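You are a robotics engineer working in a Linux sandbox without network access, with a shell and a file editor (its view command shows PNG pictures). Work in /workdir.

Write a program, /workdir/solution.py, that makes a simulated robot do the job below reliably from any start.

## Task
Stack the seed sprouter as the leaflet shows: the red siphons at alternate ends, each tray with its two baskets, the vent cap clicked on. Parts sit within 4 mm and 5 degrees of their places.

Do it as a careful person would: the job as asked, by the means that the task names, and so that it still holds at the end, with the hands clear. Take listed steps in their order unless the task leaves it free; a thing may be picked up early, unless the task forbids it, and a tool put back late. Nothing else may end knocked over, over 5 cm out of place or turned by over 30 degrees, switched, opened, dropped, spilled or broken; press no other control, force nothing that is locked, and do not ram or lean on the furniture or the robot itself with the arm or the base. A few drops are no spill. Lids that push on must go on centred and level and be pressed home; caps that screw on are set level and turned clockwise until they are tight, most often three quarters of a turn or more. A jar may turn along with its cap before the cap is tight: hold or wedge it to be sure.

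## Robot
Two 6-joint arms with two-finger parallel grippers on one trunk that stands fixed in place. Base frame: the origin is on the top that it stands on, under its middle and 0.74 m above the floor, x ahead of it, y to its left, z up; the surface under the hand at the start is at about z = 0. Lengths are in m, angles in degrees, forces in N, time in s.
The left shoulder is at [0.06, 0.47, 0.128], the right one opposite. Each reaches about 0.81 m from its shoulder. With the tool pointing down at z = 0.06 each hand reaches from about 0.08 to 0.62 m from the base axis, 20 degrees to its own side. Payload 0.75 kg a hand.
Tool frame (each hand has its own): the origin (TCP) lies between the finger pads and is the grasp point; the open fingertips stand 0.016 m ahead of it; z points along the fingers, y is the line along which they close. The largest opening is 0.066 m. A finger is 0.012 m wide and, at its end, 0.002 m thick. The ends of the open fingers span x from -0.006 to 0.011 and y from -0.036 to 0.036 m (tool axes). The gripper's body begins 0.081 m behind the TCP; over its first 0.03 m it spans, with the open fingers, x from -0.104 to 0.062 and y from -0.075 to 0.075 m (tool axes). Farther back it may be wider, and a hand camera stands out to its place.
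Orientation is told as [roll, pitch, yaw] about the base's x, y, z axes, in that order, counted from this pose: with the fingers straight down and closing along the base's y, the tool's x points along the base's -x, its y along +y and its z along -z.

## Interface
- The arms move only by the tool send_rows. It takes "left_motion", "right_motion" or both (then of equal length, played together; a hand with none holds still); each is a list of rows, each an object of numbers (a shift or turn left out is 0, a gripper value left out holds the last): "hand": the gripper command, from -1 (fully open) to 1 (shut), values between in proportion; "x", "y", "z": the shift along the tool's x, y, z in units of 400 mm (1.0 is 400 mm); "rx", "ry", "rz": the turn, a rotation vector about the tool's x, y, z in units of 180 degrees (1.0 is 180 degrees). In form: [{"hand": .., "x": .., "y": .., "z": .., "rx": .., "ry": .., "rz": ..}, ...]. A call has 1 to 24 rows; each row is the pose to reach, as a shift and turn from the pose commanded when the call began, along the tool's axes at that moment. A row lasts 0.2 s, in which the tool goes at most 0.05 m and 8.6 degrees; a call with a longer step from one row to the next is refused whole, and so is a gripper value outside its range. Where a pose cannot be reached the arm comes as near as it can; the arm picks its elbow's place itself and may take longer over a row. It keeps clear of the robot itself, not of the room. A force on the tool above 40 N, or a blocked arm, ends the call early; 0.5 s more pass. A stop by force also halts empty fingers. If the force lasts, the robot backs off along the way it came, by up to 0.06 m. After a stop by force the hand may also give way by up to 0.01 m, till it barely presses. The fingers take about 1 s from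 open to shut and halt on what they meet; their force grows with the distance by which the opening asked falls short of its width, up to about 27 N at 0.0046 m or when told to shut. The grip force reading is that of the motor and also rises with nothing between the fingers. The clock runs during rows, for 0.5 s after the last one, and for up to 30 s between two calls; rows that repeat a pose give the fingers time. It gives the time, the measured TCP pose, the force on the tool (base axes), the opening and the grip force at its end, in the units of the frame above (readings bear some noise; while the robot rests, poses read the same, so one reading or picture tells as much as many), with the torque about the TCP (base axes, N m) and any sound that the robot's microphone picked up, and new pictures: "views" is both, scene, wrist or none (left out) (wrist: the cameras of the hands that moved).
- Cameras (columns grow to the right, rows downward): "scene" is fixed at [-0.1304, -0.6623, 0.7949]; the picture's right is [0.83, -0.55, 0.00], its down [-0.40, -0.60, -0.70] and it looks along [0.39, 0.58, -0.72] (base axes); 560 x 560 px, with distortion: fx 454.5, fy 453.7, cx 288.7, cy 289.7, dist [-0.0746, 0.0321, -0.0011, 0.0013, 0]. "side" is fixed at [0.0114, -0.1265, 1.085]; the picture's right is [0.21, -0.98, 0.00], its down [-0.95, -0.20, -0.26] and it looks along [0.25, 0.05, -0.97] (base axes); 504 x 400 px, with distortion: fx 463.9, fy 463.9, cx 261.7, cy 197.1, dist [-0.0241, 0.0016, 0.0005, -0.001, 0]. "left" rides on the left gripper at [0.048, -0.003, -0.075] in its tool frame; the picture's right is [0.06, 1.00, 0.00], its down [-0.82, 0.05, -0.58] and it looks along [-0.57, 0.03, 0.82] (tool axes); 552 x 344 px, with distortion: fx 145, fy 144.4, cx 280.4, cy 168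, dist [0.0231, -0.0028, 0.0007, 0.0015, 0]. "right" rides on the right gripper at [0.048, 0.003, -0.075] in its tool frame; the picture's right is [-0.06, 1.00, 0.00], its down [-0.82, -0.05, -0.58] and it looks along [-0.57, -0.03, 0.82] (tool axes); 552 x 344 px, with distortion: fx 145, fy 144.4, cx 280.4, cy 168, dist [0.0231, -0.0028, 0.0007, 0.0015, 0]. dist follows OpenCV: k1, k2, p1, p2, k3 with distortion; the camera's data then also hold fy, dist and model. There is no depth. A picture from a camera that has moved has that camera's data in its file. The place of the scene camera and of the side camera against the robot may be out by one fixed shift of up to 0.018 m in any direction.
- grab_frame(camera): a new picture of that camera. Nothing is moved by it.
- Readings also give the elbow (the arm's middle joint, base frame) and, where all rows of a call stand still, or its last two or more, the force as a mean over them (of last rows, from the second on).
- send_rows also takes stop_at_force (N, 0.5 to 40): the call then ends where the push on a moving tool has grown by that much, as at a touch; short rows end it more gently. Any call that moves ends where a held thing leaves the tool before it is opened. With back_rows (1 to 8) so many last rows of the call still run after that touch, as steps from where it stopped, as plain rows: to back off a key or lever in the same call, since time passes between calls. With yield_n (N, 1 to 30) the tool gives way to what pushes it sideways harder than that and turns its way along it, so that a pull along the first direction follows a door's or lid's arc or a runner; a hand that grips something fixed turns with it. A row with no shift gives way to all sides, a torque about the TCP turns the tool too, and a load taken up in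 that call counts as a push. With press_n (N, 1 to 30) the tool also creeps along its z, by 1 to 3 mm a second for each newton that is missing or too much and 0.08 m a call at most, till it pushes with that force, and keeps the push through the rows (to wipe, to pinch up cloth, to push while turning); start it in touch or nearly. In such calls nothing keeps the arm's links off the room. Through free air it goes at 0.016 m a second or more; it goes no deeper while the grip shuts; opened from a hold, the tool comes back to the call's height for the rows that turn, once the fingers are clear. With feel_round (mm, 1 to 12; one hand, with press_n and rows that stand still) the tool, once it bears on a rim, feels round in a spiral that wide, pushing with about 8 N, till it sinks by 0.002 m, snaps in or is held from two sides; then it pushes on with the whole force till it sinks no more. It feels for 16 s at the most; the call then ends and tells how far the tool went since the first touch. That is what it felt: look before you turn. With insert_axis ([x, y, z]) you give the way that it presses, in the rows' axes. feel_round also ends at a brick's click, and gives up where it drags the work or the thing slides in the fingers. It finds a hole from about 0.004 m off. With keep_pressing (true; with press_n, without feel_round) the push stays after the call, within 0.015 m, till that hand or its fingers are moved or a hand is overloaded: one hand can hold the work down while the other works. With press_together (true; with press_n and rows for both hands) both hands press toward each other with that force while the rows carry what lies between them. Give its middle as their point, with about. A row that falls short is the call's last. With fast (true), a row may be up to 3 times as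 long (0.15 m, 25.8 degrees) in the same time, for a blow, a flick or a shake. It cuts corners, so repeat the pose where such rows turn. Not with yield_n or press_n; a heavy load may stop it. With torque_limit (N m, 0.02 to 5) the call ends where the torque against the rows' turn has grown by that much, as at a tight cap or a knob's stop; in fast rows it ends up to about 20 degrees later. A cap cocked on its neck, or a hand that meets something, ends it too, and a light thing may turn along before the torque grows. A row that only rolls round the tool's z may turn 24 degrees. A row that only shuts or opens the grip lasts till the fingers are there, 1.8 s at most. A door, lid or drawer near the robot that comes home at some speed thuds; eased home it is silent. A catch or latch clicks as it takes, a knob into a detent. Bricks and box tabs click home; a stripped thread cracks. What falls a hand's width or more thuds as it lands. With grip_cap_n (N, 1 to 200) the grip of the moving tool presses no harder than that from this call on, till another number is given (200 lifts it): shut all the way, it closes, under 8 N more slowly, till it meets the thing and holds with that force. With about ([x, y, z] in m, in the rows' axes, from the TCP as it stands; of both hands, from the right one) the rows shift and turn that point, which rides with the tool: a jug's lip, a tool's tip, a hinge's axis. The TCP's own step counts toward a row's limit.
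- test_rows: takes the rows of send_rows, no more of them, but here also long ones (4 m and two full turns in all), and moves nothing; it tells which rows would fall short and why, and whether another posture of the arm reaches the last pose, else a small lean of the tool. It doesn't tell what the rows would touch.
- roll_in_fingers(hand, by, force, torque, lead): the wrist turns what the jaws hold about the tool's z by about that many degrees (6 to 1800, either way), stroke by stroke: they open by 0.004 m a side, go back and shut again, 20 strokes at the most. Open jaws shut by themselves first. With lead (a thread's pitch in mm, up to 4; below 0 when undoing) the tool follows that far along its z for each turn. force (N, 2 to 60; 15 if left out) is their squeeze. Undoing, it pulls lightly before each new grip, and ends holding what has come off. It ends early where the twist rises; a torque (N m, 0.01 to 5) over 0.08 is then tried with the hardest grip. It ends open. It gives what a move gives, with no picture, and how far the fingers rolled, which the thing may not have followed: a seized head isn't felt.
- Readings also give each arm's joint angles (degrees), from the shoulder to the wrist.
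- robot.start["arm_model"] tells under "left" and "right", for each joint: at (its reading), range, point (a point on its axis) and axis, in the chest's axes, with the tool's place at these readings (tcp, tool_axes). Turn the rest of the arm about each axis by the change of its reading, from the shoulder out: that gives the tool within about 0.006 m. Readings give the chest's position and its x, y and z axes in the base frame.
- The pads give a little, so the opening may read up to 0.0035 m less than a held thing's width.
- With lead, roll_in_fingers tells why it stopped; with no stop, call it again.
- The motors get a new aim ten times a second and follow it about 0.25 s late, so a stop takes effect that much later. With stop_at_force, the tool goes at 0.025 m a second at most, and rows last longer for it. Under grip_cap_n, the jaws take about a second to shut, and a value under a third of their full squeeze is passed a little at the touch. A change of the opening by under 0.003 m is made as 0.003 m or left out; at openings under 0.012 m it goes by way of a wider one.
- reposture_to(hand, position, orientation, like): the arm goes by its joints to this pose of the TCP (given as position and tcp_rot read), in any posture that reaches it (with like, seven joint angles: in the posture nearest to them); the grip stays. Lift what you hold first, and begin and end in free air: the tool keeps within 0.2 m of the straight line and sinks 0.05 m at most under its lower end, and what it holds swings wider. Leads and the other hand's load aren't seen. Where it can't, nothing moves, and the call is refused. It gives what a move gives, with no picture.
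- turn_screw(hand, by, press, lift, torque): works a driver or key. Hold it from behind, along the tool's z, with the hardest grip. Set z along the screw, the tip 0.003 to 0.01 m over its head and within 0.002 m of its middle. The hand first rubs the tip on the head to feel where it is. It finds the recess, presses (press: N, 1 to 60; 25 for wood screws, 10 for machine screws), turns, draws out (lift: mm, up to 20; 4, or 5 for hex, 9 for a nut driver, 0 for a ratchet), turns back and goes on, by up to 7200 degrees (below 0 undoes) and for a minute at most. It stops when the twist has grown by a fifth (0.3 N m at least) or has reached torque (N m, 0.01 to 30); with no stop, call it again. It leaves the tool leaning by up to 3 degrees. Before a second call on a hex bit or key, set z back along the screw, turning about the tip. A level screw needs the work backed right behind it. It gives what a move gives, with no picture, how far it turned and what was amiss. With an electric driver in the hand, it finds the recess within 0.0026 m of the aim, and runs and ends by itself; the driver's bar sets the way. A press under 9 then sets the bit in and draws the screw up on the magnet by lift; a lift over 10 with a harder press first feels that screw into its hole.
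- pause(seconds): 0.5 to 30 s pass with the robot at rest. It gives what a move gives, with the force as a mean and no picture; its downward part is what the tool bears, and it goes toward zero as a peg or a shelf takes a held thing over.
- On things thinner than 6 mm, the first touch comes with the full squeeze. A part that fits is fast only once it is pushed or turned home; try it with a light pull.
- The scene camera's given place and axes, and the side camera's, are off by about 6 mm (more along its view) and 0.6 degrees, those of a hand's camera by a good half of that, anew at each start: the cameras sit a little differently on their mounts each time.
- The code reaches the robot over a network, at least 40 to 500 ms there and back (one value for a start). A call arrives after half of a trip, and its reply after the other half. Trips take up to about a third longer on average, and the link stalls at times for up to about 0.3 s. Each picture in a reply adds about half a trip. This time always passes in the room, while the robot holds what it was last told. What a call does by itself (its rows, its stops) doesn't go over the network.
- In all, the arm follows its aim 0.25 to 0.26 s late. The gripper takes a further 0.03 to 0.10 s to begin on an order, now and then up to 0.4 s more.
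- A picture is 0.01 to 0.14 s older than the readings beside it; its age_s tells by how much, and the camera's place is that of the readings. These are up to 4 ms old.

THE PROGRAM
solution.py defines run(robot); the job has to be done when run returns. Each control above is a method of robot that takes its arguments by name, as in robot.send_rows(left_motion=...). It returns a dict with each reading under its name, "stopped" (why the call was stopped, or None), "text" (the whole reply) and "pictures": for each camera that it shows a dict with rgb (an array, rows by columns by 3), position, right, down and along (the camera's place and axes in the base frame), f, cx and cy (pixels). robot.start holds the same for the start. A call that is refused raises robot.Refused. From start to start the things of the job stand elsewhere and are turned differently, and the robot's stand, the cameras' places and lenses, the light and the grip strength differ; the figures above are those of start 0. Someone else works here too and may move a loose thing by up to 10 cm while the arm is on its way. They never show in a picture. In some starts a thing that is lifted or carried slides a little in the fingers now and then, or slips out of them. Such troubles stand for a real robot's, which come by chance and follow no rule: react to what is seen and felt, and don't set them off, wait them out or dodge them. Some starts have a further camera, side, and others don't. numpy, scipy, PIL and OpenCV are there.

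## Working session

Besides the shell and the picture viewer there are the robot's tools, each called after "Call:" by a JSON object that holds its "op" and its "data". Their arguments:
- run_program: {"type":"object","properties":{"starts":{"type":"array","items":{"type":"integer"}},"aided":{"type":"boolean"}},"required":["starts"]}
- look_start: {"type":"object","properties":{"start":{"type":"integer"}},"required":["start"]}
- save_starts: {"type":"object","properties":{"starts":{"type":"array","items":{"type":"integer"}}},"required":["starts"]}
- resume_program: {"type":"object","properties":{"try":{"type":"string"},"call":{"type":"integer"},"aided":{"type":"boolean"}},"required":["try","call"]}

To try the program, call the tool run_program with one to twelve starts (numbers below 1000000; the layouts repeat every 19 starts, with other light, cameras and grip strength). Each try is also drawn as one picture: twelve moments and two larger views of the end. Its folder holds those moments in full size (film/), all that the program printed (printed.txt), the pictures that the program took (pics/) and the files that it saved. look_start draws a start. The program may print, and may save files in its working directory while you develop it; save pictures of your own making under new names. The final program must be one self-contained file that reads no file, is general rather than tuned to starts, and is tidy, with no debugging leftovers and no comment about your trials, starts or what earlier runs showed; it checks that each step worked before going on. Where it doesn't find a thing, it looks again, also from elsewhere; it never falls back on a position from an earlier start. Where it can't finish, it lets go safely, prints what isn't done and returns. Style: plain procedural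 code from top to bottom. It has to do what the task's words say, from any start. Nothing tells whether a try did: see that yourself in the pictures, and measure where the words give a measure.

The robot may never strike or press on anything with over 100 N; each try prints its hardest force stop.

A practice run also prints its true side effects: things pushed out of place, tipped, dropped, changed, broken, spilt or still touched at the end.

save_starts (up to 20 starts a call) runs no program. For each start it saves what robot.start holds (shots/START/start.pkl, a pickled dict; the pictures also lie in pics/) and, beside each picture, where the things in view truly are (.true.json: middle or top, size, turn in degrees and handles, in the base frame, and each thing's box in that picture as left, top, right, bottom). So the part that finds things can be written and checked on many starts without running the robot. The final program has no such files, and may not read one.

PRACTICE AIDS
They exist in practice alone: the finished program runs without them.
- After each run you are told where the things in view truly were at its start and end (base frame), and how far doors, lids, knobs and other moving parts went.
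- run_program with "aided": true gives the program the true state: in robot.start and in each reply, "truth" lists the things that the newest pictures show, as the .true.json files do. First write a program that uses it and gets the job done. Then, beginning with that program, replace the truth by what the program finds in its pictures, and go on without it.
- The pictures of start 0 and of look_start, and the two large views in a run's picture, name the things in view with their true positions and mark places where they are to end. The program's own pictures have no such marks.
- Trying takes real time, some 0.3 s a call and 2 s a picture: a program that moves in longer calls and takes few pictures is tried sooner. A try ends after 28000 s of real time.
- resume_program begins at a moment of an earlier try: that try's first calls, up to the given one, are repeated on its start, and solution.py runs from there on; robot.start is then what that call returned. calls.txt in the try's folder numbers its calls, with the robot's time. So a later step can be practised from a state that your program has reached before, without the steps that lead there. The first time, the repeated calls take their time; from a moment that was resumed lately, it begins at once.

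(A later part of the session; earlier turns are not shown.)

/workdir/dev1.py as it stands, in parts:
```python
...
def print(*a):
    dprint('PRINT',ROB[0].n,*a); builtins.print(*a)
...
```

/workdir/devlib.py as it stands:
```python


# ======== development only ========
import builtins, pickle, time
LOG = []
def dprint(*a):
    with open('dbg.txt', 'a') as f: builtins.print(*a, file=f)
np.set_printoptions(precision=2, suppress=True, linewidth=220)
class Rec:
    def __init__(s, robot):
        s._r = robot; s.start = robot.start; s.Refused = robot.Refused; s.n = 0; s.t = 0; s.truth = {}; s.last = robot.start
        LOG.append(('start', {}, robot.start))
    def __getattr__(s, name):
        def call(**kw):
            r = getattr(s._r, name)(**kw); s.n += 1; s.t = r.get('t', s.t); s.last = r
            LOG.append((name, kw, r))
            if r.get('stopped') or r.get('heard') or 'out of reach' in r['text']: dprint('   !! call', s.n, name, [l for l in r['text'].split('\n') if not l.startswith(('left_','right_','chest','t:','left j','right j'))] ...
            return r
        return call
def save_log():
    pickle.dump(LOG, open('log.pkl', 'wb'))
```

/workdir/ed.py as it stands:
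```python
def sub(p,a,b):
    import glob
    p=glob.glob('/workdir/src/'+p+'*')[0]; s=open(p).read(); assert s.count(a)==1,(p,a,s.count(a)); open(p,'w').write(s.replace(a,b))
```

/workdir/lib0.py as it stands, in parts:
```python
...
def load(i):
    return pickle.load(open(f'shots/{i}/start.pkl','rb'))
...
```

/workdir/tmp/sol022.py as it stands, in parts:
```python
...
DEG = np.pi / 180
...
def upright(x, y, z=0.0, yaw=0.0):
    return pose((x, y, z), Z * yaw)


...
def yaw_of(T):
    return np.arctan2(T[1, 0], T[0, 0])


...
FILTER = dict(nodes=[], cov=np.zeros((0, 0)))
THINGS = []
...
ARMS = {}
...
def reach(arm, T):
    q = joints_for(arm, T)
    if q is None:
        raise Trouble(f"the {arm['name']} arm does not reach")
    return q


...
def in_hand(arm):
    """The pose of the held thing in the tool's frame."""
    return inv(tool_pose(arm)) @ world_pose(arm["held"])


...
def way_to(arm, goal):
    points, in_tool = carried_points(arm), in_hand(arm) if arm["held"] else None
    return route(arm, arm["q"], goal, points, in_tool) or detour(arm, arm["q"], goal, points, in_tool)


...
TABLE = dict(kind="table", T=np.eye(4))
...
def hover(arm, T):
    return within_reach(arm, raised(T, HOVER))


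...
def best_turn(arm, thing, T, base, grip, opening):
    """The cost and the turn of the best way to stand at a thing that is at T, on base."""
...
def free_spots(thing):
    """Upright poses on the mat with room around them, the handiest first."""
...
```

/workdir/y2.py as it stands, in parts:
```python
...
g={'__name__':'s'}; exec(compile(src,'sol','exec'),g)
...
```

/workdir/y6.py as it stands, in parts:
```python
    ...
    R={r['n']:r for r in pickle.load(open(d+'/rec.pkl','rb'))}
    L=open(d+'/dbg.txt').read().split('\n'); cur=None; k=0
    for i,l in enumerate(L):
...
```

```bash
cd /workdir; export OMP_NUM_THREADS=1; ls tmp/snap/022_start61 | grep look | tail -2; cat > y7.py <<'EOF'
from y2 import *
import time
S=pickle.load(open('tmp/snap/022_start61/look_275.pkl','rb'))
THINGS[:]=S['THINGS']; FILTER.update(S['FILTER']); ARMS.update(S['ARMS']); g['TABLE']=TABLE=S['TABLE']
arm=ARMS['right']; th=arm['held']; plan=arm['plan']
t=time.process_time(); spots=list(free_spots(th)); print(len(spots),time.process_time()-t)
home=upright(0.044,-0.212,0,12*DEG)
for s in [home,home@upright(0,0,0,np.pi)]+spots:
    c,turn=best_turn(arm,th,s,TABLE,inv(in_hand(arm)),plan['opening'])
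    if c<np.inf: print(s[:2,3]*1e3,round(yaw_of(s)/DEG),round(c,1),bool(way_to(arm,reach(arm,hover(arm,s@inv(in_hand(arm)))))))
print([((s[:2,3]*100).round().tolist(),round(yaw_of(s)/DEG)) for s in spots])
EOF
python y7.py
```

```text
look_273.pkl
look_275.pkl
89 1.057222506
[([31.0, 24.0], 94), ([31.0, 24.0], 139), ([31.0, 24.0], 49), ([28.0, 24.0], 94), ([40.0, 21.0], 139), ([40.0, 21.0], -176), ([34.0, 24.0], 94), ([34.0, 24.0], 139), ([37.0, 21.0], 139), ([37.0, 21.0], -176), ([13.0, -21.0], 94), ([13.0, -21.0], 139), ([13.0, -21.0], 49), ([13.0, -21.0], -176), ([16.0, -24.0], 49), ([10.0, -18.0], 139), ([10.0, -18.0], -176), ([10.0, -21.0], 94), ([10.0, -21.0], 139), ([10.0, -21.0], -176), ([37.0, 24.0], 139), ([40.0, 18.0], 139), ([40.0, 18.0], -176), ([34.0, 21.0], 94), ([34.0, 21.0], 139), ([34.0, 21.0], 49), ([34.0, 21.0], -176), ([43.0, 21.0], -176), ([13.0, -24.0], 94), ([13.0, -24.0], 139), ([13.0, -24.0], 49), ([13.0, -24.0], -176), ([28.0, 27.0], 94), ([16.0, -21.0], 49), ([16.0, -21.0], -176), ([31.0, 27.0], 94), ([31.0, 21.0], 94), ([31.0, 21.0], 139), ([31.0, 21.0], -176), ([28.0, 21.0], 94), ([13.0, -18.0], -176), ([34.0, 27.0], 139), ([37.0, 18.0], -176), ([19.0, -21.0], -176), ([16.0, -27.0], 49), ([10.0, -24.0], 94), ([10.0, -24.0], 139), ([10.0, -24.0], 49), ([10.0, -24.0], -176), ([22.0, -21.0], -176), ([34.0, 18.0], -176), ([16.0, -18.0], -176), ([28.0, 30.0], 94), ([31.0, 30.0], 94), ([31.0, 18.0], -176), ([19.0, -18.0], -176), ([10.0, -27.0], 139), ([22.0, -18.0], -176), ([28.0, 33.0], 94), ([28.0, 33.0], 139), ([31.0, 33.0], 94), ([25.0, 36.0], 139), ([28.0, 36.0], 94), ([28.0, 36.0], 139), ([31.0, 36.0], 94), ([31.0, 36.0], 49), ([28.0, 39.0], 94), ([28.0, 39.0], 139), ([28.0, 39.0], 49), ([28.0, 39.0], -176), ([31.0, 39.0], 94), ([31.0, 39.0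], 49), ([34.0, 39.0], 49), ([25.0, 42.0], 94), ([25.0, 42.0], 49), ([28.0, 42.0], 94), ([28.0, 42.0], 139), ([28.0, 42.0], 49), ([28.0, 42.0], -176), ([31.0, 42.0], 94), ([31.0, 42.0], 139), ([31.0, 42.0], 49), ([31.0, 42.0], -176), ([34.0, 42.0], 49), ([34.0, 42.0], -176), ([37.0, 42.0], 49), ([37.0, 42.0], -176), ([40.0, 42.0], -176), ([43.0, 42.0], -176)]
```

```bash
cd /workdir; export OMP_NUM_THREADS=1; python - <<'EOF'
from ed import sub
sub('p6','near = [thing] if base is TABLE else','near = [dict(thing, T=T), thing] if base is TABLE else')
EOF
sed -i '$d' y7.py; python y7.py
```

```text
89 1.00463919
[  44. -212.] 12 0 True
[ 130. -210.] 94 0 True
[ 130. -210.] 139 0.6 True
[ 130. -210.] 49 0 True
[ 130. -210.] -176 0.8 True
[ 160. -240.] 49 0 True
[ 100. -180.] 139 0.1 True
[ 100. -210.] 94 0 True
[ 100. -210.] 139 0.1 True
[ 100. -210.] -176 1.7 True
[ 130. -240.] 94 0.0 True
[ 130. -240.] 139 0.9 True
[ 130. -240.] 49 0.0 True
[ 130. -240.] -176 0.5 True
[ 160. -210.] 49 0 True
[ 160. -210.] -176 0.2 True
[ 130. -180.] -176 1.0 True
[ 190. -210.] -176 0.0 True
[ 160. -270.] 49 0.1 True
[ 100. -240.] 94 0.0 True
[ 100. -240.] 139 0.2 True
[ 100. -240.] 49 0.0 True
[ 100. -240.] -176 1.5 True
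[ 220. -210.] -176 0 True
[ 160. -180.] -176 0.4 True
[ 190. -180.] -176 0.1 True
[ 100. -270.] 139 1.2 True
[ 220. -180.] -176 0.0 True
```

```bash
cd /workdir; for f in runs/0{1[0-9],2[0-9]}_start*/dbg.txt; do grep -H -B4 -A8 "left the tool\|has slipped" $f | grep "PICK\|PLACE\|left the tool\|slipped\|FOUND\|look" | cut -c1-210 | sed 's#runs/##; s#/dbg.txt##; s/thing [^ ]* base [^ ]* //; s/ d\[[^]]*\]//' ; done | head -80; ls runs | wc -l
```

```text
017_start12-   look 390   TRUE [0.313, -0.282] yaw -73.0 tilt 0 z [0.0, 0.027]
017_start12-   look 395   TRUE [0.313, -0.282] yaw -73.0 tilt 0 z [0.0, 0.027]
017_start12:   !! call 396 send_rows ['stopped in row 6 (right hand): the held thing left the tool; the commanded pose is now the measured one']
017_start12-   look 401   TRUE [0.317, -0.285] yaw -79.0 tilt 0 z [0.0, 0.027]
017_start12-   FOUND lid [[0.32, -0.291, 0.0]]
017_start12-PICK lid [0.318, -0.284, -0.0] right 120 -16 cost 1.1 call 401 t 773.2
017_start12-   look 404   TRUE [0.317, -0.285] yaw -79.0 tilt 0 z [0.0, 0.027]
017_start12-   look 406   TRUE [0.317, -0.285] yaw -79.0 tilt 0 z [0.0, 0.027]
020_start66-   look 51   TRUE [0.176, 0.215] yaw -91.0 tilt 0 z [0.0, 0.046]
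020_start66-   look 55   TRUE [0.176, 0.214] yaw -91.0 tilt 0 z [0.0, 0.046]
020_start66:   !! call 56 send_rows ['stopped in row 5 (left hand): the held thing left the tool; the commanded pose is now the measured one']
020_start66-PICK tray [0.337, 0.227, 0.0] left -90 0 cost 0.2 call 58 t 146.8
020_start66-   look 62   TRUE [0.34, 0.224] yaw -88.0 tilt 0 z [0.0, 0.046]
020_start66-   look 64   TRUE [0.34, 0.224] yaw -88.0 tilt 0 z [0.0, 0.046]
020_start66-   look 67   TRUE [0.34, 0.224] yaw -88.0 tilt 0 z [0.0, 0.046]
020_start66-   look 69  TRUE [0.341, 0.225] yaw -88.0 tilt 0 z [0.058, 0.105]
020_start66-  PLACE on dish call 69
87
```

```bash
cd /workdir && ls && wc -l src/* && cat build.sh && cat dev4.py
```

```text
a5.py
ba.py
ba2.py
ba3.py
base0.py
build.sh
dev1.py
dev2.py
dev3.py
dev4.py
devlib.py
devq.py
dump.py
ed.py
ex1.py
ex2.py
ex3.py
ex4.py
ex5.py
ex6.py
ex7.py
ex8.py
g1.py
g2.py
g3.py
g4.py
g5.py
g6.py
k1.py
kin0.py
lib0.py
m1.py
m2.py
mont.py
pics
plot0.py
rp.py
runs
shots
solution.py
src
start0
t1.py
t10.py
t2.py
t3.py
t4.py
t5.py
t6.py
t7.py
t8.py
t9.py
t9b.py
tmp
u1.py
u2.py
u3.py
u4.py
u5.py
u6.py
u7.py
u8.py
v1.py
v2.py
v3.py
v4.py
v5.py
v6.py
v7.py
v8.py
v9.py
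vis0.py
w1.py
w10.py
w11.py
w2.py
w3.py
w4.py
w5.py
w6.py
w7.py
w8.py
w9.py
x1.py
x2.py
x3.py
x4.py
x5.py
y1.py
y2.py
y3.py
y4.py
y5.py
y6.py
y7.py
z1.py
  263 src/p1_geometry.py
  163 src/p2_arm.py
  244 src/p3_vision.py
  215 src/p4_find.py
  232 src/p5_motion.py
  173 src/p6_plan.py
  140 src/p7_look.py
  376 src/p8_task.py
 1806 total
#!/bin/bash
cd /workdir; cat src/p*.py devlib.py "$@" > solution.py; python -m pyflakes solution.py 2>/dev/null; python -c "import ast;ast.parse(open('solution.py').read())"

# experiment: tiers only, with a persistent bias in the held pose; the real insert and inspect
STEPS[:]=[s for s in STEPS if s[0] in TIERS]
def clear_the_way(robot): pass
def straighten(robot): pass
RNG=[]
_in_hand=in_hand
def target(plan, lift):
    th=plan['thing']
    if not RNG: RNG.append(np.random.default_rng(int(abs(tiers()[0]['T'][0,3])*1e7)))
    if 'bias' not in th:
        r=RNG[0]; th['bias']=np.array([0,r.choice([-1,1])*r.uniform(2.5,3.8),0]) if r.random()<0.7 else np.array([r.choice([-1,1])*r.uniform(2,3.2),0,0])
        dprint('  BIAS',th['bias'])
    seat = pose(plan["nudge"]+th['bias']*MM) @ plan["base"]["T"] @ plan["seat"]
    return raised(seat @ inv(in_hand(plan["arm"])), lift)
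_seated=is_seated
def is_seated(plan):
    if plan['thing']['hand'] is None: return _seated(plan)
    p=dict(plan,seat=inv(plan['base']['T'])@pose(plan['thing']['bias']*MM)@plan['base']['T']@plan['seat'])
    return _seated(p)
```

```bash
cd /workdir && cat src/p8*.py
```

```text
# ---------------------------------------------------------------- taking and setting down

# How far a thing is over its seat when it first meets the part that takes it.
MOUTH = {"tray": 6 * MM, "lid": 6 * MM, "basket": 37 * MM, "siphon": 18 * MM, "cap": 18 * MM}
# How far its foot may seem to be over its seat, in mm: while it is held, and once it is let go.
PROUD = {"tray": (3.5, 2.8), "lid": (3.5, 4), "basket": (5.5, 5.5), "siphon": (5.5, 5.5)}
# Where a thing is tried next when it is caught at the mouth: ahead and to the left, in mm.
NUDGES = ((1.4, 0), (-1.4, 0), (0, 1.2), (0, -1.2), (2.6, 0), (-2.6, 0), (0, 0))


def confirm(robot, arm, thing):
    """Looks whether a thing is still where it is thought to be."""
    before = thing["T"]
    loosen_node(thing, spread(1.5, 0, 0, 1.5))
    view = look(robot, arm)
    if is_gone(thing):
        lose(thing)
        if discover(view, thing["sort"]):
            track(view)
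        raise Trouble(f"the {thing['sort']} is not where it was")
    if before[:3, 0] @ thing["T"][:3, 0] < 0:
        raise Trouble(f"the {thing['sort']} lies the other way round")


def is_holding(arm):
    return -4 * MM < arm["width"] - arm["plan"]["thickness"] < 2 * MM


def rise(robot, arm):
    glide(robot, arm, raised(tool_pose(arm), HOVER), 15 * MM)


def pick(robot, plan):
    arm, thing, grip = plan["arm"], plan["thing"], plan["grip"]
    depth = depth_of(thing, thing["base"])
    arm["plan"] = plan
    set_grip(robot, arm, plan["opening"])
    travel(robot, arm, reach(arm, hover(arm, thing["T"] @ grip)))
    confirm(robot, arm, thing)
    glide(robot, arm, raised(thing["T"] @ grip, depth))
    confirm(robot, arm, thing)
    settle(robot, arm, raised(thing["T"] @ grip, depth), 2.5)
    glide(robot, arm, thing["T"] @ grip)
    settle(robot, arm, thing["T"] @ grip, 1.5)
    set_grip(robot, arm, 0)
    if not is_holding(arm):
        raise Trouble(f"the fingers did not close on the {thing['sort']}")
    if thing["base"] is TABLE:
        thing["home"] = thing["T"]
    # While it still stands, its height tells how far it is from the camera.
    loosen_node(thing, spread(1.2, 0.1, 0.4, 1.5))
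    reset_node(thing, predict(look(robot, arm), thing)[0], spread(0.4, 0.3, 0.3, 0.4))
    thing["hand"], arm["held"] = arm, thing
    rise(robot, arm)
    thing.update(base=TABLE, inside=None)
    loosen_grip(arm, 0.3, 0.5)
    look(robot, arm)
    if not is_holding(arm):
        raise Trouble(f"the {thing['sort']} has slipped")


def target(plan, lift):
    """The tool pose at which the held thing is by lift over its seat."""
    seat = pose(plan["nudge"]) @ plan["base"]["T"] @ plan["seat"]
    return raised(seat @ inv(in_hand(plan["arm"])), lift)


def misfit(plan):
    """The pose of a thing in the frame of its seat."""
    return inv(plan["base"]["T"] @ plan["seat"]) @ world_pose(plan["thing"])


def is_seated(plan):
    thing, T = plan["thing"], misfit(plan)
    high = apply(T, thing["body"]["corners"] * (1, 1, 0))[:, 2].max()
    held, free = np.array(PROUD[thing["kind"]]) * MM
    if thing["hand"]:
        return high < held and norm(T[:2, 3]) < 4 * MM + norm(plan["nudge"])
    return high < free and norm(T[:2, 3]) < 4 * MM


def lower(robot, plan, mouth):
    """Brings the held thing to the mouth of its seat, and down in short steps while it follows."""
    arm, is_cap = plan["arm"], plan["thing"]["kind"] == "cap" and plan["base"] is not TABLE
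    glide(robot, arm, target(plan, mouth + 6 * MM))
    look(robot, arm)
    settle(robot, arm, swung(arm, target(plan, mouth - 1 * MM), 7 * MM))
    lift = max(mouth - 7 * MM, -4 * MM) if mouth > 10 * MM else -4 * MM
    dip(robot, arm, target(plan, lift))
    if is_cap and misfit(plan)[2, 3] < lift + 3.5 * MM:
        glide(robot, arm, swung(arm, target(plan, 0), 5 * MM), 5 * MM)
        dip(robot, arm, target(plan, -3 * MM))
        press_home(robot, arm)
    while not is_cap and lift > -3 * MM and misfit(plan)[2, 3] < lift + 3.5 * MM:
        lift = max(lift - 8 * MM, -3 * MM)
        glide(robot, arm, target(plan, lift), 5 * MM, learn=False)
    if plan["thing"]["kind"] in TIERS:
        loosen_grip(arm, 0.5, 1.5)
    look(robot, arm, touched=True)


def insert(robot, plan):
    """Lowers the held thing until it is home. If it is caught, it is tried a little to one side.

    A tier that stays on the rim is left there: once it is let go, the cameras see better what is amiss.
    """
    arm, thing, kind = plan["arm"], plan["thing"], plan["thing"]["kind"]
    mouth = MOUTH[kind]
    for attempt, (ahead, left) in enumerate(NUDGES):
        arm["snapped"] = False
        lower(robot, plan, mouth)
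        if arm["snapped"] if kind == "cap" else is_seated(plan):
            return
        lean = (world_pose(thing) - plan["base"]["T"])[:3, 2] * (1, 1, 0)
        if kind in TIERS and misfit(plan)[2, 3] < mouth + 3 * MM and (norm(lean) < 1 * DEG or attempt > 1):
            return
        if kind in TIERS or kind == "basket" and norm(lean) > 1.5 * DEG:
            plan["nudge"] = plan["nudge"] + lean / norm(lean) * 1.2 * MM
        else:
            # Ahead is the hand's forward way; for a basket it is away from the divider.
            outward = plan["base"]["T"][:2, :2] @ plan["seat"][:2, 3]
            x, y = outward if kind == "basket" else -tool_pose(arm)[:2, 0]
            plan["nudge"] = apply(upright(0, 0, 0, np.arctan2(y, x)), np.array([ahead, left, 0]) * MM)
        glide(robot, arm, raised(tool_pose(arm), mouth + 10 * MM - misfit(plan)[2, 3]))
        loosen_grip(arm, 0.5, 2)
        loosen_stack(1, 0.6)
        look(robot, arm, touched=True)
    raise Trouble(f"the {thing['sort']} does not go home")


def confirm_stack(robot, arm, base):
    for doubt in (0.7, 5):
        loosen_stack(doubt, doubt / 2)
        look(robot, arm)
        if not is_gone(base) or sum(map(in_sight, stacked())) > 1:
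            return
    if base["kind"] == "dish":
        lose(base)
    raise Trouble("the stack is not where it was")


def inspect(robot, plan):
    """Looks whether a thing that was let go is in its seat."""
    thing = plan["thing"]
    thing["placed"] = True
    loosen_stack(1, 0.6)
    look(robot, plan["arm"])
    if not in_sight(thing):
        loosen_node(thing, spread(3, 3, 3, 3))
        look(robot, plan["arm"])
    if thing["kind"] in TIERS and not is_gone(thing):
        inspect_tier(robot, plan)
    else:
        thing["placed"] = thing["kind"] == "cap" or is_seated(plan) and not is_gone(thing)


def inspect_tier(robot, plan):
    """A tier that rides on the rim shows it best from the side. It is then aimed the other way next time."""
    thing, base = plan["thing"], plan["base"]
    thing["placed"] = False
    loosen_node(thing, spread(0.5, 1, 1, 0.3))
    for arm in nearer_first():
        if look_from_front(robot, arm, thing):
            break
    if is_seated(plan):
        thing["placed"] = True
        jacobian = np.zeros((6, len(FILTER["cov"])))
        jacobian[:, thing["at"]] = np.eye(6)
        jacobian[:, base["at"]] = -adjoint(inv(thing["T"]) @ base["T"])
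        narrow_filter(jacobian, spread(0.8, 0.2, 0.1, 0.6), -twist(misfit(plan)))
        for covered in [other for other in THINGS if other["inside"] is base]:
            forget(covered)
    else:
        offset = (thing["T"] - base["T"] @ plan["seat"])[:3, 3] * (1, 1, 0)
        thing["aim"] = plan["nudge"] - np.clip(offset / 2, -2 * MM, 2 * MM)


def place(robot, plan):
    arm, thing, base = plan["arm"], plan["thing"], plan["base"]
    aside = pose(-X * 30 * MM * (thing["kind"] in TIERS and base is not TABLE))
    travel(robot, arm, reach(arm, hover(arm, target(plan, 0) @ aside)))
    thing["inside"] = base if is_inside(thing, base) else None
    if base is TABLE:
        look(robot, arm)
        lower(robot, plan, 0)
    else:
        confirm_stack(robot, arm, base)
        insert(robot, plan)
    let_go(robot, plan)
    rise(robot, arm)
    arm["plan"] = None
    if base is not TABLE:
        inspect(robot, plan)


def let_go(robot, plan):
    arm, thing, base = plan["arm"], plan["thing"], plan["base"]
    T = world_pose(thing)
    if base is TABLE:
        reset_node(thing, upright(*T[:2, 3], 0, yaw_of(T)), spread(2, 0.05, 0.02, 2))
    else:
        reset_node(thing, T, spread(1.2, 1.5, 1.2, 1.2))
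    thing.update(hand=None, base=base)
    arm["held"] = None
    set_grip(robot, arm, plan["thickness"] + 12 * MM)


def park(robot, plan):
    """Sets the held thing down on a free spot, or else where it was taken from."""
    arm, thing = plan["arm"], plan["thing"]
    spots = list(free_spots(thing))
    for limit, places in ((3, spots), (np.inf, [thing["home"]] + spots)):
        for spot in places:
            cost, turn = best_turn(arm, thing, spot, TABLE, inv(in_hand(arm)), plan["opening"])
            spot = spot @ upright(0, 0, 0, turn)
            if cost < limit and way_to(arm, reach(arm, hover(arm, spot @ inv(in_hand(arm))))):
                place(robot, dict(plan, base=TABLE, seat=spot, nudge=np.zeros(3)))
                return
    raise Trouble(f"there is no room for the {thing['sort']}")


def recover(robot):
    """After a trouble: lifts the hand clear, and sets down what it still holds."""
    for arm in ARMS.values():
        plan = arm["plan"]
        if plan is None:
            continue
        plan["thing"]["tried"].append(plan["key"])
        take_readings(arm, robot.pause(seconds=1))
        if arm["held"] and not is_holding(arm):
            lose(arm["held"])
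            arm["held"] = None
        if not arm["held"]:
            set_grip(robot, arm, plan["opening"])
        if clearance(arm, arm["q"], carried_points(arm)) < 15 * MM:
            rise(robot, arm)
        if arm["held"]:
            find_dish(robot)
            park(robot, plan)
        arm["plan"] = None


# ---------------------------------------------------------------- the job

def find_dish(robot):
    if tiers():
        return
    search(robot, "dish", 1)
    if not of_sort("dish"):
        raise Trouble("the dish is not to be seen")
    dish = of_sort("dish")[0]
    dish["placed"] = True
    if dish["T"][1, 0] > 0:
        turn_about(dish)


def clear_the_way(robot):
    """Moves those parts aside that would be hard to get at once the stack has grown."""
    for sort in SORTS:
        for step, thing in assign(sort, 0):
            plan = choose(thing, step)
            if plan and plan["base"] is TABLE:
                try:
                    recover(robot)
                    pick(robot, plan)
                    place(robot, plan)
                except (Trouble, robot.Refused) as trouble:
                    print(f"{trouble}; going on")


def do_step(robot, step):
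    sort = STEPS[step][0]
    recover(robot)
    search(robot, sort, 1)
    if not loose(sort):
        raise Trouble(f"no {sort} is to be seen")
    astray = [thing for thing in loose(sort) if thing["base"] is not TABLE]
    thing = astray[0] if astray else assign(sort, step)[0][1]
    plan = choose(thing, step)
    if plan is None:
        lose(thing)
        raise Trouble(f"there is no way to the {sort}")
    pick(robot, plan)
    place(robot, plan)
    return thing["placed"]


def stack_up(robot):
    """Gives the steps that are not done."""
    for step in range(len(STEPS)):
        for _ in range(10):
            try:
                if do_step(robot, step):
                    break
            except (Trouble, robot.Refused) as trouble:
                print(f"{trouble}; trying again")
        else:
            return STEPS[step:]
    return []


def lean_of_stack(robot):
    """Looks at the stack with both hands. Gives how far the lid is seen to be off the dish's axis."""
    for lowest in range(len(tiers())):
        loosen_stack(1.2, 0.4, lowest)
    dish, lid = tiers()[0], tiers()[-1]
    seen = False
    for arm in nearer_first():
        seen |= look_from_front(robot, arm, lid) and in_sight(dish) and in_sight(lid)
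    offset = apply(inv(dish["T"]), lid["T"][:3, 3]) * (1, 1, 0)
    return dish["T"][:3, :3] @ offset if seen else np.zeros(3)


def nudge_lid(robot, shift):
    """Shuts the fingers on the vent cap a little to one side of it, which takes the lid along."""
    cap = of_sort("vent cap")[0]
    goal = upright(*(tiers()[-1]["T"] @ STEPS[-1][1])[:3, 3] + shift, np.arctan2(shift[1], shift[0]))
    point, _, [(_, _, opening, _)] = GRIPS["cap"]
    best = (np.inf, None, None)
    for pitch in np.array([0, 8, -8, 16, -16, 24, -24, 32, -32]) * DEG:
        for spin in np.array([90, -90, 75, -75, 105, -105]) * DEG:
            for arm in ARMS.values():
                T = goal @ hand_at(*np.array(point) * MM, spin, pitch) @ inv(PAD)
                cost = (pitch / (16 * DEG)) ** 2 + 8 * abs(np.cos(spin))
                if cost < best[0]:
                    cost += stance_cost(arm, T, finger_points(opening * MM), [cap, tiers()[-1]], 22 * MM)
                    best = min(best, (cost, arm, T), key=lambda choice: choice[0])
    _, arm, T = best
    if arm is None:
        raise Trouble("there is no way to the vent cap")
    grip = inv(tiers()[-1]["T"]) @ T
    set_grip(robot, arm, opening * MM)
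    travel(robot, arm, reach(arm, hover(arm, T)))
    look(robot, arm)
    glide(robot, arm, raised(tiers()[-1]["T"] @ grip, 22 * MM))
    look(robot, arm)
    glide(robot, arm, tiers()[-1]["T"] @ grip)
    settle(robot, arm, tiers()[-1]["T"] @ grip)
    set_grip(robot, arm, 0)
    set_grip(robot, arm, opening * MM)
    rise(robot, arm)


def straighten(robot):
    """Each tier has a little play on the one below. Where that adds up, the lid is brought back."""
    for _ in range(3):
        lean = lean_of_stack(robot)
        if norm(lean) < 1.3 * MM:
            return
        nudge_lid(robot, -lean / norm(lean) * min(norm(lean) + 0.5 * MM, 4 * MM))


def run(robot):
    for name in ("left", "right"):
        ARMS[name] = make_arm(robot.start, name)
    left_over = STEPS
    try:
        survey(robot)
        find_dish(robot)
        for sort in SORTS:
            search(robot, sort, SORTS[sort][1] - (sort == "dish"))
        clear_the_way(robot)
        left_over = stack_up(robot)
        if not left_over:
            straighten(robot)
    except (Trouble, robot.Refused) as trouble:
        print(trouble)
    for _ in range(3):
        try:
            recover(robot)
            for arm in ARMS.values():
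                rest(robot, arm)
            break
        except (Trouble, robot.Refused) as trouble:
            print(trouble)
    print("Not stacked: " + ", ".join(sort for sort, _ in left_over) if left_over else "The sprouter is stacked.")
```

```bash
cd /workdir && cat src/p1*.py src/p2*.py
```

```text
"""Stack the seed sprouter: three trays with baskets and siphons, the lid and the vent cap.

The hand cameras find the parts by their outlines. One Kalman filter holds the
places of the parts and the errors of both arms, and every picture refines it.
Lengths are in metres and angles in radians; a pose is a 4 x 4 matrix.
"""
import cv2
import numpy as np
from numpy.linalg import inv, norm
from scipy.linalg import block_diag
from scipy.optimize import linear_sum_assignment
from scipy.spatial import ConvexHull
from scipy.spatial.transform import Rotation

MM = 1e-3
DEG = np.pi / 180
X, Y, Z = np.eye(3)


class Trouble(Exception):
    """A step did not work."""


# ---------------------------------------------------------------- poses and shapes

def pose(shift=(0, 0, 0), turn=(0, 0, 0)):
    T = np.eye(4)
    T[:3, :3] = cv2.Rodrigues(np.array(turn, float))[0]
    T[:3, 3] = shift
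    return T


def upright(x, y, z=0.0, yaw=0.0):
    return pose((x, y, z), Z * yaw)


def raised(T, height):
    return pose(Z * height) @ T


def twist(T):
    """The shift and the rotation vector of a pose."""
    return np.r_[T[:3, 3], Rotation.from_matrix(T[:3, :3]).as_rotvec()]


def adjoint(T):
    """Carries a small twist from the frame T into the frame that T is given in."""
    R = T[:3, :3]
    return np.block([[R, np.cross(T[:3, 3], R.T).T], [np.zeros((3, 3)), R]])


def apply(T, points):
    return points @ T[:3, :3].T + T[:3, 3]


def yaw_of(T):
    return np.arctan2(T[1, 0], T[0, 0])


def tilt_of(T):
    return np.arccos(min(T[2, 2], 1.0))


def wrap(angle):
    return (angle + np.pi) % (2 * np.pi) - np.pi


def spread(across, up, tilt, yaw):
    """The covariance of a pose, from deviations in mm and degrees."""
    return np.diag([across * MM, across * MM, up * MM, tilt * DEG, tilt * DEG, yaw * DEG]) ** 2


def ring(length, width, radius, z):
    """A level rectangle with round corners, from measures in mm."""
    points = []
    for k, (sx, sy) in enumerate(((1, 1), (-1, 1), (-1, -1), (1, -1))):
        for a in np.linspace(k, k + 1, 5) * np.pi / 2:
            points.append((sx * (length / 2 - radius) + radius * np.cos(a),
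                           sy * (width / 2 - radius) + radius * np.sin(a), z))
    return np.array(points) * MM


def disc(diameter, z):
    a = np.arange(24) * np.pi / 12
    return np.c_[diameter / 2 * np.cos(a), diameter / 2 * np.sin(a), np.full(24, z)] * MM


def solid(*rings):
    """The convex hull of the rings: corners, face planes, and edges with their two faces."""
    corners = np.vstack(rings)
    hull = ConvexHull(corners)
    planes = hull.equations
    edges = [(face[k - 2], face[k - 1], i, beside[k])
             for i, (face, beside) in enumerate(zip(hull.simplices, hull.neighbors))
             for k in range(3)
             if beside[k] > i and planes[i, :3] @ planes[beside[k], :3] < 1 - 1e-7]
    return dict(corners=corners, planes=planes, edges=np.array(edges),
                faces=np.unique(planes.round(6), axis=0), middle=corners.mean(0))


def outline(shape, eye, step):
    """Points along the outline of a solid seen from eye, with their tangents and normals."""
    front = shape["planes"][:, :3] @ eye + shape["planes"][:, 3] > 0
    edges = shape["edges"][front[shape["edges"][:, 2]] != front[shape["edges"][:, 3]]]
    first = shape["corners"][edges[:, 0]]
    along = shape["corners"][edges[:, 1]] - first
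    length = norm(along, axis=1)
    end = np.cumsum(length)
    s = np.arange(step / 2, length.sum(), step)
    k = np.searchsorted(end, s)
    tangent = along[k] / length[k, None]
    points = first[k] + tangent * (length[k] - end[k] + s)[:, None]
    normal = np.cross(tangent, points - eye)
    normal *= np.sign(((points - shape["middle"]) * normal).sum(1))[:, None]
    return points, tangent, normal / (norm(normal, axis=1)[:, None] + 1e-12)


def silhouette(pieces, eye, step):
    """The outline of a thing that is made of several solids."""
    parts = []
    for piece in pieces:
        points, tangent, normal = outline(piece, eye, step)
        clear = np.ones(len(points), bool)
        for other in pieces:
            if other is not piece:
                clear &= np.isinf(entry(other, eye, points + normal * step / 2))
        parts.append(np.c_[points, tangent, normal][clear])
    return np.hsplit(np.vstack(parts), 3)


def entry(shape, eye, points):
    """Where the rays from eye to the points enter a solid: 1 is at the point, inf is a miss."""
    faces = shape["faces"]
    slope = (points - eye) @ faces[:, :3].T
    t = -(faces[:, :3] @ eye + faces[:, 3]) / np.where(slope == 0, 1e-12, slope)
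    enter = np.where(slope < 0, t, -np.inf).max(1)
    leave = np.where(slope >= 0, t, np.inf).min(1)
    return np.where((enter < leave) & (leave > 0), enter, np.inf)


def distance(shape, points):
    """How far points lie outside a solid, at the least."""
    return (points @ shape["faces"][:, :3].T + shape["faces"][:, 3]).max(-1)


# ---------------------------------------------------------------- the parts

# A part's frame stands at the middle of its foot. A tray's stub is at its +x end.
SHAPES = {
    "dish": [solid(ring(175.8, 91.6, 5.7, 51.3), ring(175.8, 92, 5.7, 6)),
             solid(ring(199.5, 116, 14, 9.2), ring(197, 115.5, 14, 1.8))],
    "tray": [solid(ring(175.4, 91.6, 5.7, 45.5), ring(175.4, 91.6, 5.7, 6), ring(168, 84.5, 3, 0))],
    "lid": [solid(ring(178, 92.1, 6.7, 7), ring(178, 92.1, 6.7, 5), ring(168, 84, 3, 0))],
    "basket": [solid(ring(55.6, 83, 7, 14.5), ring(49.2, 76.2, 3.7, 0.5)),
               solid(ring(6.5, 21, 1, 2), ring(6.5, 21, 1, 30))],
    "siphon": [solid(disc(19, 0), disc(19, 24.5), disc(13.5, 29))],
    "cap": [solid(disc(32.2, 0), disc(31.1, 20))],
}
BODIES = {
    "dish": solid(ring(176, 92, 5.5, 52), ring(200, 116, 12, 9), ring(200, 116, 12, 0)),
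    "tray": SHAPES["tray"][0],
    "lid": solid(ring(176, 92, 6.5, 7), ring(176, 92, 6.5, 0), disc(22, 27)),
    "basket": solid(ring(55, 83, 6, 14.5), ring(55, 83, 6, 0), ring(6, 25, 1, 30)),
    "siphon": SHAPES["siphon"][0],
    "cap": SHAPES["cap"][0],
    "leaflet": solid(ring(420, 193, 1, 0), ring(420, 4, 1, 265) + Y * 45 * MM),
    "foot": solid(disc(115, 0), disc(110, 110)),
    "pole": solid(disc(50, 100), disc(50, 700) - X * 0.2),
    "turret": solid(disc(200, 0), disc(200, 25), disc(130, 170)),
}
# For the search: length, width and height of a part's upper and lower edge, in mm.
OUTLINES = {
    "dish": ((175.5, 91.5, 51.5), (199, 116, 5)),
    "tray": ((175.5, 91.5, 45.5), (175.5, 91.5, 4)),
    "lid": ((176, 92, 7), (176, 92, 5)),
    "basket": ((55, 83, 14.5), (55, 83, 5)),
    "siphon": ((19, 19, 25), (19, 19, 0)),
    "cap": ((32, 32, 20.5), (32, 32, 0)),
}
ROUND = ("siphon", "cap")
# Each sort of part: its kind, how many there are, the channel in which it stands out
# from the mat, and its tint (red against green, yellow against blue).
SORTS = {
    "lid": ("lid", 1, "green", (-0.41, 0.26)),
    "orange basket": ("basket", 2, "orange", (0.53, 0.6)),
    "green basket": ("basket", 2, "green", (-0.31, 0.23)),
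    "purple basket": ("basket", 2, "purple", (0.33, -0.25)),
    "siphon": ("siphon", 3, "red", (1.2, 0.68)),
    "dish": ("dish", 1, "pale", (0.1, 0.13)),
    "tray": ("tray", 3, "pale", (0.0, 0.03)),
    "vent cap": ("cap", 1, "white", (0.05, 0.02)),
}
CHANNELS = {
    "pale": (1 / 3, 1 / 3, 1 / 3),
    "white": (0.5, -0.5, 1),
    "green": (-0.5, 1, -0.5),
    "orange": (1, 0, -1),
    "purple": (0.5, -1, 0.5),
    "red": (1, -1, 0),
}
COLOURLESS = ("pale", "white")

STUB = np.array([63.5, 0, 27]) * MM

# One finger as convex pieces, in mm: tool x, distance outward from the pad, tool z.
FINGER = [
    [(x, t, z) for xs, ts, z in (((-1.5, 8), (0, 2), 16), ((-16, 18), (6, 25), -36),
                                 ((-20, 18), (7, 25), -59)) for x in xs for t in ts],
    [(x, t, z) for x, z in ((18, -38), (21.5, -43), (24, -49), (23.5, -55), (18, -60))
     for t in (6, 26)],
    [(x, t, z) for x in (-20, 18) for t, z in ((7, -59), (26, -59), (7, -81), (42, -81))],
]


def finger_pieces(width):
    return [(np.array(piece) * MM + Y * width / 2) * (1, side, 1)
            for side in (-1, 1) for piece in FINGER]


# ---------------------------------------------------------------- the filter

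# A node is a dict whose pose "T" is estimated; "at" gives its rows in the covariance.
FILTER = dict(nodes=[], cov=np.zeros((0, 0)))
THINGS = []


def add_node(node, T, cov):
    n = len(FILTER["cov"])
    FILTER["cov"] = np.pad(FILTER["cov"], (0, 6))
    FILTER["nodes"].append(node)
    node["at"] = slice(n, n + 6)
    reset_node(node, T, cov)
    return node


def reset_node(node, T, cov):
    node["T"] = T
    FILTER["cov"][node["at"]] = 0
    FILTER["cov"][:, node["at"]] = 0
    loosen_node(node, cov)


def loosen_node(node, cov):
    FILTER["cov"][node["at"], node["at"]] += cov


def update_filter(jacobian, prior, shift, posterior):
    """Takes in that the twist jacobian @ state, of covariance prior, was found to be shift."""
    gain = np.linalg.solve(prior, jacobian @ FILTER["cov"]).T
    change = gain @ shift
    cov = FILTER["cov"] - gain @ (prior - posterior) @ gain.T
    FILTER["cov"] = (cov + cov.T) / 2
    for node in FILTER["nodes"]:
        node["T"] = node["T"] @ pose(*change[node["at"]].reshape(2, 3))


def narrow_filter(jacobian, cov, shift=0.0):
    """Takes in that the twist jacobian @ state is shift, to within cov."""
    prior = jacobian @ FILTER["cov"] @ jacobian.T
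    posterior = inv(inv(prior) + inv(cov))
    update_filter(jacobian, prior, (posterior @ inv(cov) * shift).sum(1), posterior)


# ---------------------------------------------------------------- the arms

# Joints: waist, shoulder, elbow, forearm roll, wrist pitch, wrist roll; all 0 points straight up.
AXES = (Z, Y, Y, Z, Y, Z)
DOWN = np.diag([-1.0, 1.0, -1.0])
OPEN = 0.066
ARMS = {}


def make_arm(start, name):
    model = start["arm_model"][name]
    points = np.array(model["point"] + [model["tcp"]]) + start["chest position"]
    upper, fore, hand = (norm(points[b] - points[a]) for a, b in ((1, 3), (3, 5), (5, 7)))
    arm = dict(name=name, side=np.sign(points[1, 1]), shoulder=points[1], held=None,
               offsets=(0, 0, upper, fore, 0, 0), lengths=(upper, fore, hand),
               trim=np.zeros((2, 6)), synced=False, resting=False, snapped=False, plan=None)
    take_readings(arm, start)
    arm["mount"] = inv(arm["read"]) @ camera_pose(start["pictures"][name])
    errors = [spread(4, 4, 1.0, 0.1)]
    for axis, offset in zip(AXES, (1.5, 2, 2, 2.5, 2.5, 3)):
        errors.append(np.diag(np.r_[np.full(3, 0.6 * MM), (0.2 + axis * offset) * DEG]) ** 2)
    errors += [spread(3, 3, 0.4, 0.4), spread(0, 0, 0, 0)]
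    arm["errors"] = [add_node({}, np.eye(4), cov) for cov in errors]
    # The joints' errors largely cancel at the fingertips.
    frames = chain(arm, arm["q"])
    jacobian = np.zeros((3, len(FILTER["cov"])))
    for node, frame in zip(arm["errors"], frames[:7]):
        jacobian[:, node["at"]] = adjoint(inv(frames[7]) @ frame)[:3]
    narrow_filter(jacobian, np.eye(3) * (5 * MM) ** 2)
    return arm


def chain(arm, q, true=True):
    """The frames of the base, the six links and the tool: as they truly lie, or as read."""
    errors = [node["T"] for node in arm["errors"]] if true else [np.eye(4)] * 7
    frames = [pose(arm["shoulder"]) @ errors[0]]
    for axis, offset, angle, error in zip(AXES, arm["offsets"], q, errors[1:]):
        frames.append(frames[-1] @ pose(Z * offset, axis * angle) @ error)
    return frames + [frames[-1] @ pose(Z * arm["lengths"][2])]


def tool_pose(arm):
    return chain(arm, arm["q"])[-1]


def model_joints(arm, T):
    """The joints of the error-free arm for a tool pose; stretched if it is out of reach."""
    upper, fore, hand = arm["lengths"]
    wrist = T[:3, 3] - hand * T[:3, 2] - arm["shoulder"]
    bend = np.arccos(np.clip((wrist @ wrist - upper ** 2 - fore ** 2) / (2 * upper * fore), -1, 1))
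    waist = np.arctan2(wrist[1], wrist[0])
    lean = np.arctan2(norm(wrist[:2]), wrist[2])
    lean -= np.arctan2(fore * np.sin(bend), upper + fore * np.cos(bend))
    R = (pose(turn=Z * waist) @ pose(turn=Y * (lean + bend)))[:3, :3].T @ T[:3, :3]
    return np.array([waist, lean, bend, np.arctan2(R[1, 2], R[0, 2]),
                     np.arccos(np.clip(R[2, 2], -1, 1)), np.arctan2(R[2, 1], -R[2, 0])])


def true_joints(arm, T, rounds):
    """The readings at which the tool truly stands at T."""
    aim = T
    q = model_joints(arm, aim)
    for _ in range(rounds):
        aim = chain(arm, q, true=False)[-1] @ inv(chain(arm, q)[-1]) @ T
        q = model_joints(arm, aim)
    return q


def joints_for(arm, T, rounds=3):
    q = true_joints(arm, T, rounds)
    return q if room_in_joints(q) > 0 else None


def reach(arm, T):
    q = joints_for(arm, T)
    if q is None:
        raise Trouble(f"the {arm['name']} arm does not reach")
    return q


def room_in_joints(q):
    low = np.array([-140, -50, 14, -120, 15, -171]) * DEG
    high = np.array([140, 78, 155, 120, 122, 171]) * DEG
    return min((q - low).min(), (high - q).min())


def take_readings(arm, reply):
    name = arm["name"]
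    arm["read"] = pose(reply[name + "_position"])
    turn = Rotation.from_euler("xyz", reply[name + "_tcp_rot"], degrees=True)
    arm["read"][:3, :3] = turn.as_matrix() @ DOWN
    arm["q"] = model_joints(arm, arm["read"])
    arm["width"], arm["push"] = reply[name + "_width"], reply[name + "_force"][2]
    arm["snapped"] |= "snap" in str(reply.get("heard"))


def lead(arm, q, way):
    """How far each joint's command has to lie from it to move it up (way 1), down (-1) or not (0)."""
    out = arm["lengths"][0] * np.sin(q[1]) + arm["lengths"][1] * np.sin(q[1] + q[2])
    up = np.array([0.1, 0.3 - 1.2 * out, 0, 0.15, 0.15, 0.12]) * DEG + arm["trim"][0]
    down = np.array([-0.1, -0.15 - 5 * out, -0.8, -0.15, -0.3, -0.2]) * DEG + arm["trim"][1]
    return (up + down) / 2 + way * (up - down) / 2


def reposture(robot, arm, q):
    """Goes to the joints q by a command that does not depend on the one before."""
    order = q + lead(arm, q, np.sign(q - arm["q"]))
    T = chain(arm, order, true=False)[-1]
    angles = Rotation.from_matrix(T[:3, :3] @ DOWN).as_euler("xyz", degrees=True)
    reply = robot.reposture_to(hand=arm["name"], position=T[:3, 3].tolist(),
                               orientation=angles.tolist())
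    take_readings(arm, reply)
    arm.update(order=order, synced=not reply["stopped"])


def send(robot, arm, orders):
    """Commands the joints orders, one a row."""
    for first in range(0, len(orders), 24):
        part = orders[first:first + 24]
        base = inv(chain(arm, arm["order"], true=False)[-1])
        steps = [twist(base @ chain(arm, q, true=False)[-1]) / np.repeat([0.4, np.pi], 3)
                 for q in part]
        rows = [dict(zip(("x", "y", "z", "rx", "ry", "rz"), step.tolist())) for step in steps]
        reply = robot.send_rows(**{arm["name"] + "_motion": rows})
        take_readings(arm, reply)
        arm["order"] = part[-1]
        if reply["stopped"] or "out of reach" in reply["text"]:
            arm.update(order=arm["q"], synced=False)
            raise Trouble(f"the {arm['name']} arm was stopped on its way")


def follow(robot, arm, path, step=40 * MM, learn=True):
    """Moves through the joint readings in path, at most step a row.

    A joint that is to stand still is commanded to the middle of its friction, where it sticks best.
    """
    orders, before = [arm["order"]], arm["q"]
    for q in path:
        way = np.sign(q - before) * (abs(q - before) > 1e-5)
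        begin, end = before + lead(arm, before, way), q + lead(arm, q, way)
        count = rows_needed(arm, before, q, step)
        for order in np.linspace(begin, end, count + 1)[1:]:
            parts = rows_needed(arm, orders[-1], order, 48 * MM, 8.4 * DEG)
            orders += list(np.linspace(orders[-1], order, parts + 1)[1:])
        before = q
    send(robot, arm, orders[1:] + orders[-1:])
    if learn:
        missing = np.clip(path[-1] - arm["q"], -0.6 * DEG, 0.6 * DEG)
        arm["trim"] += 0.3 * missing * [way > 0, way < 0]


def rows_needed(arm, a, b, step, turn=7 * DEG):
    tools = [chain(arm, a + (b - a) * s, true=False)[-1] for s in np.linspace(0, 1, 5)]
    moves = [twist(inv(p) @ q) for p, q in zip(tools, tools[1:])]
    return 1 + int(4 * max(max(norm(m[:3]) / step, norm(m[3:]) / turn) for m in moves))


def set_grip(robot, arm, width):
    """Opens the fingers to width; 0 shuts them on what lies between."""
    row = dict(hand=float(np.clip(1 - 2 * width / OPEN, -1, 1)))
    take_readings(arm, robot.send_rows(**{arm["name"] + "_motion": [row]}))
```

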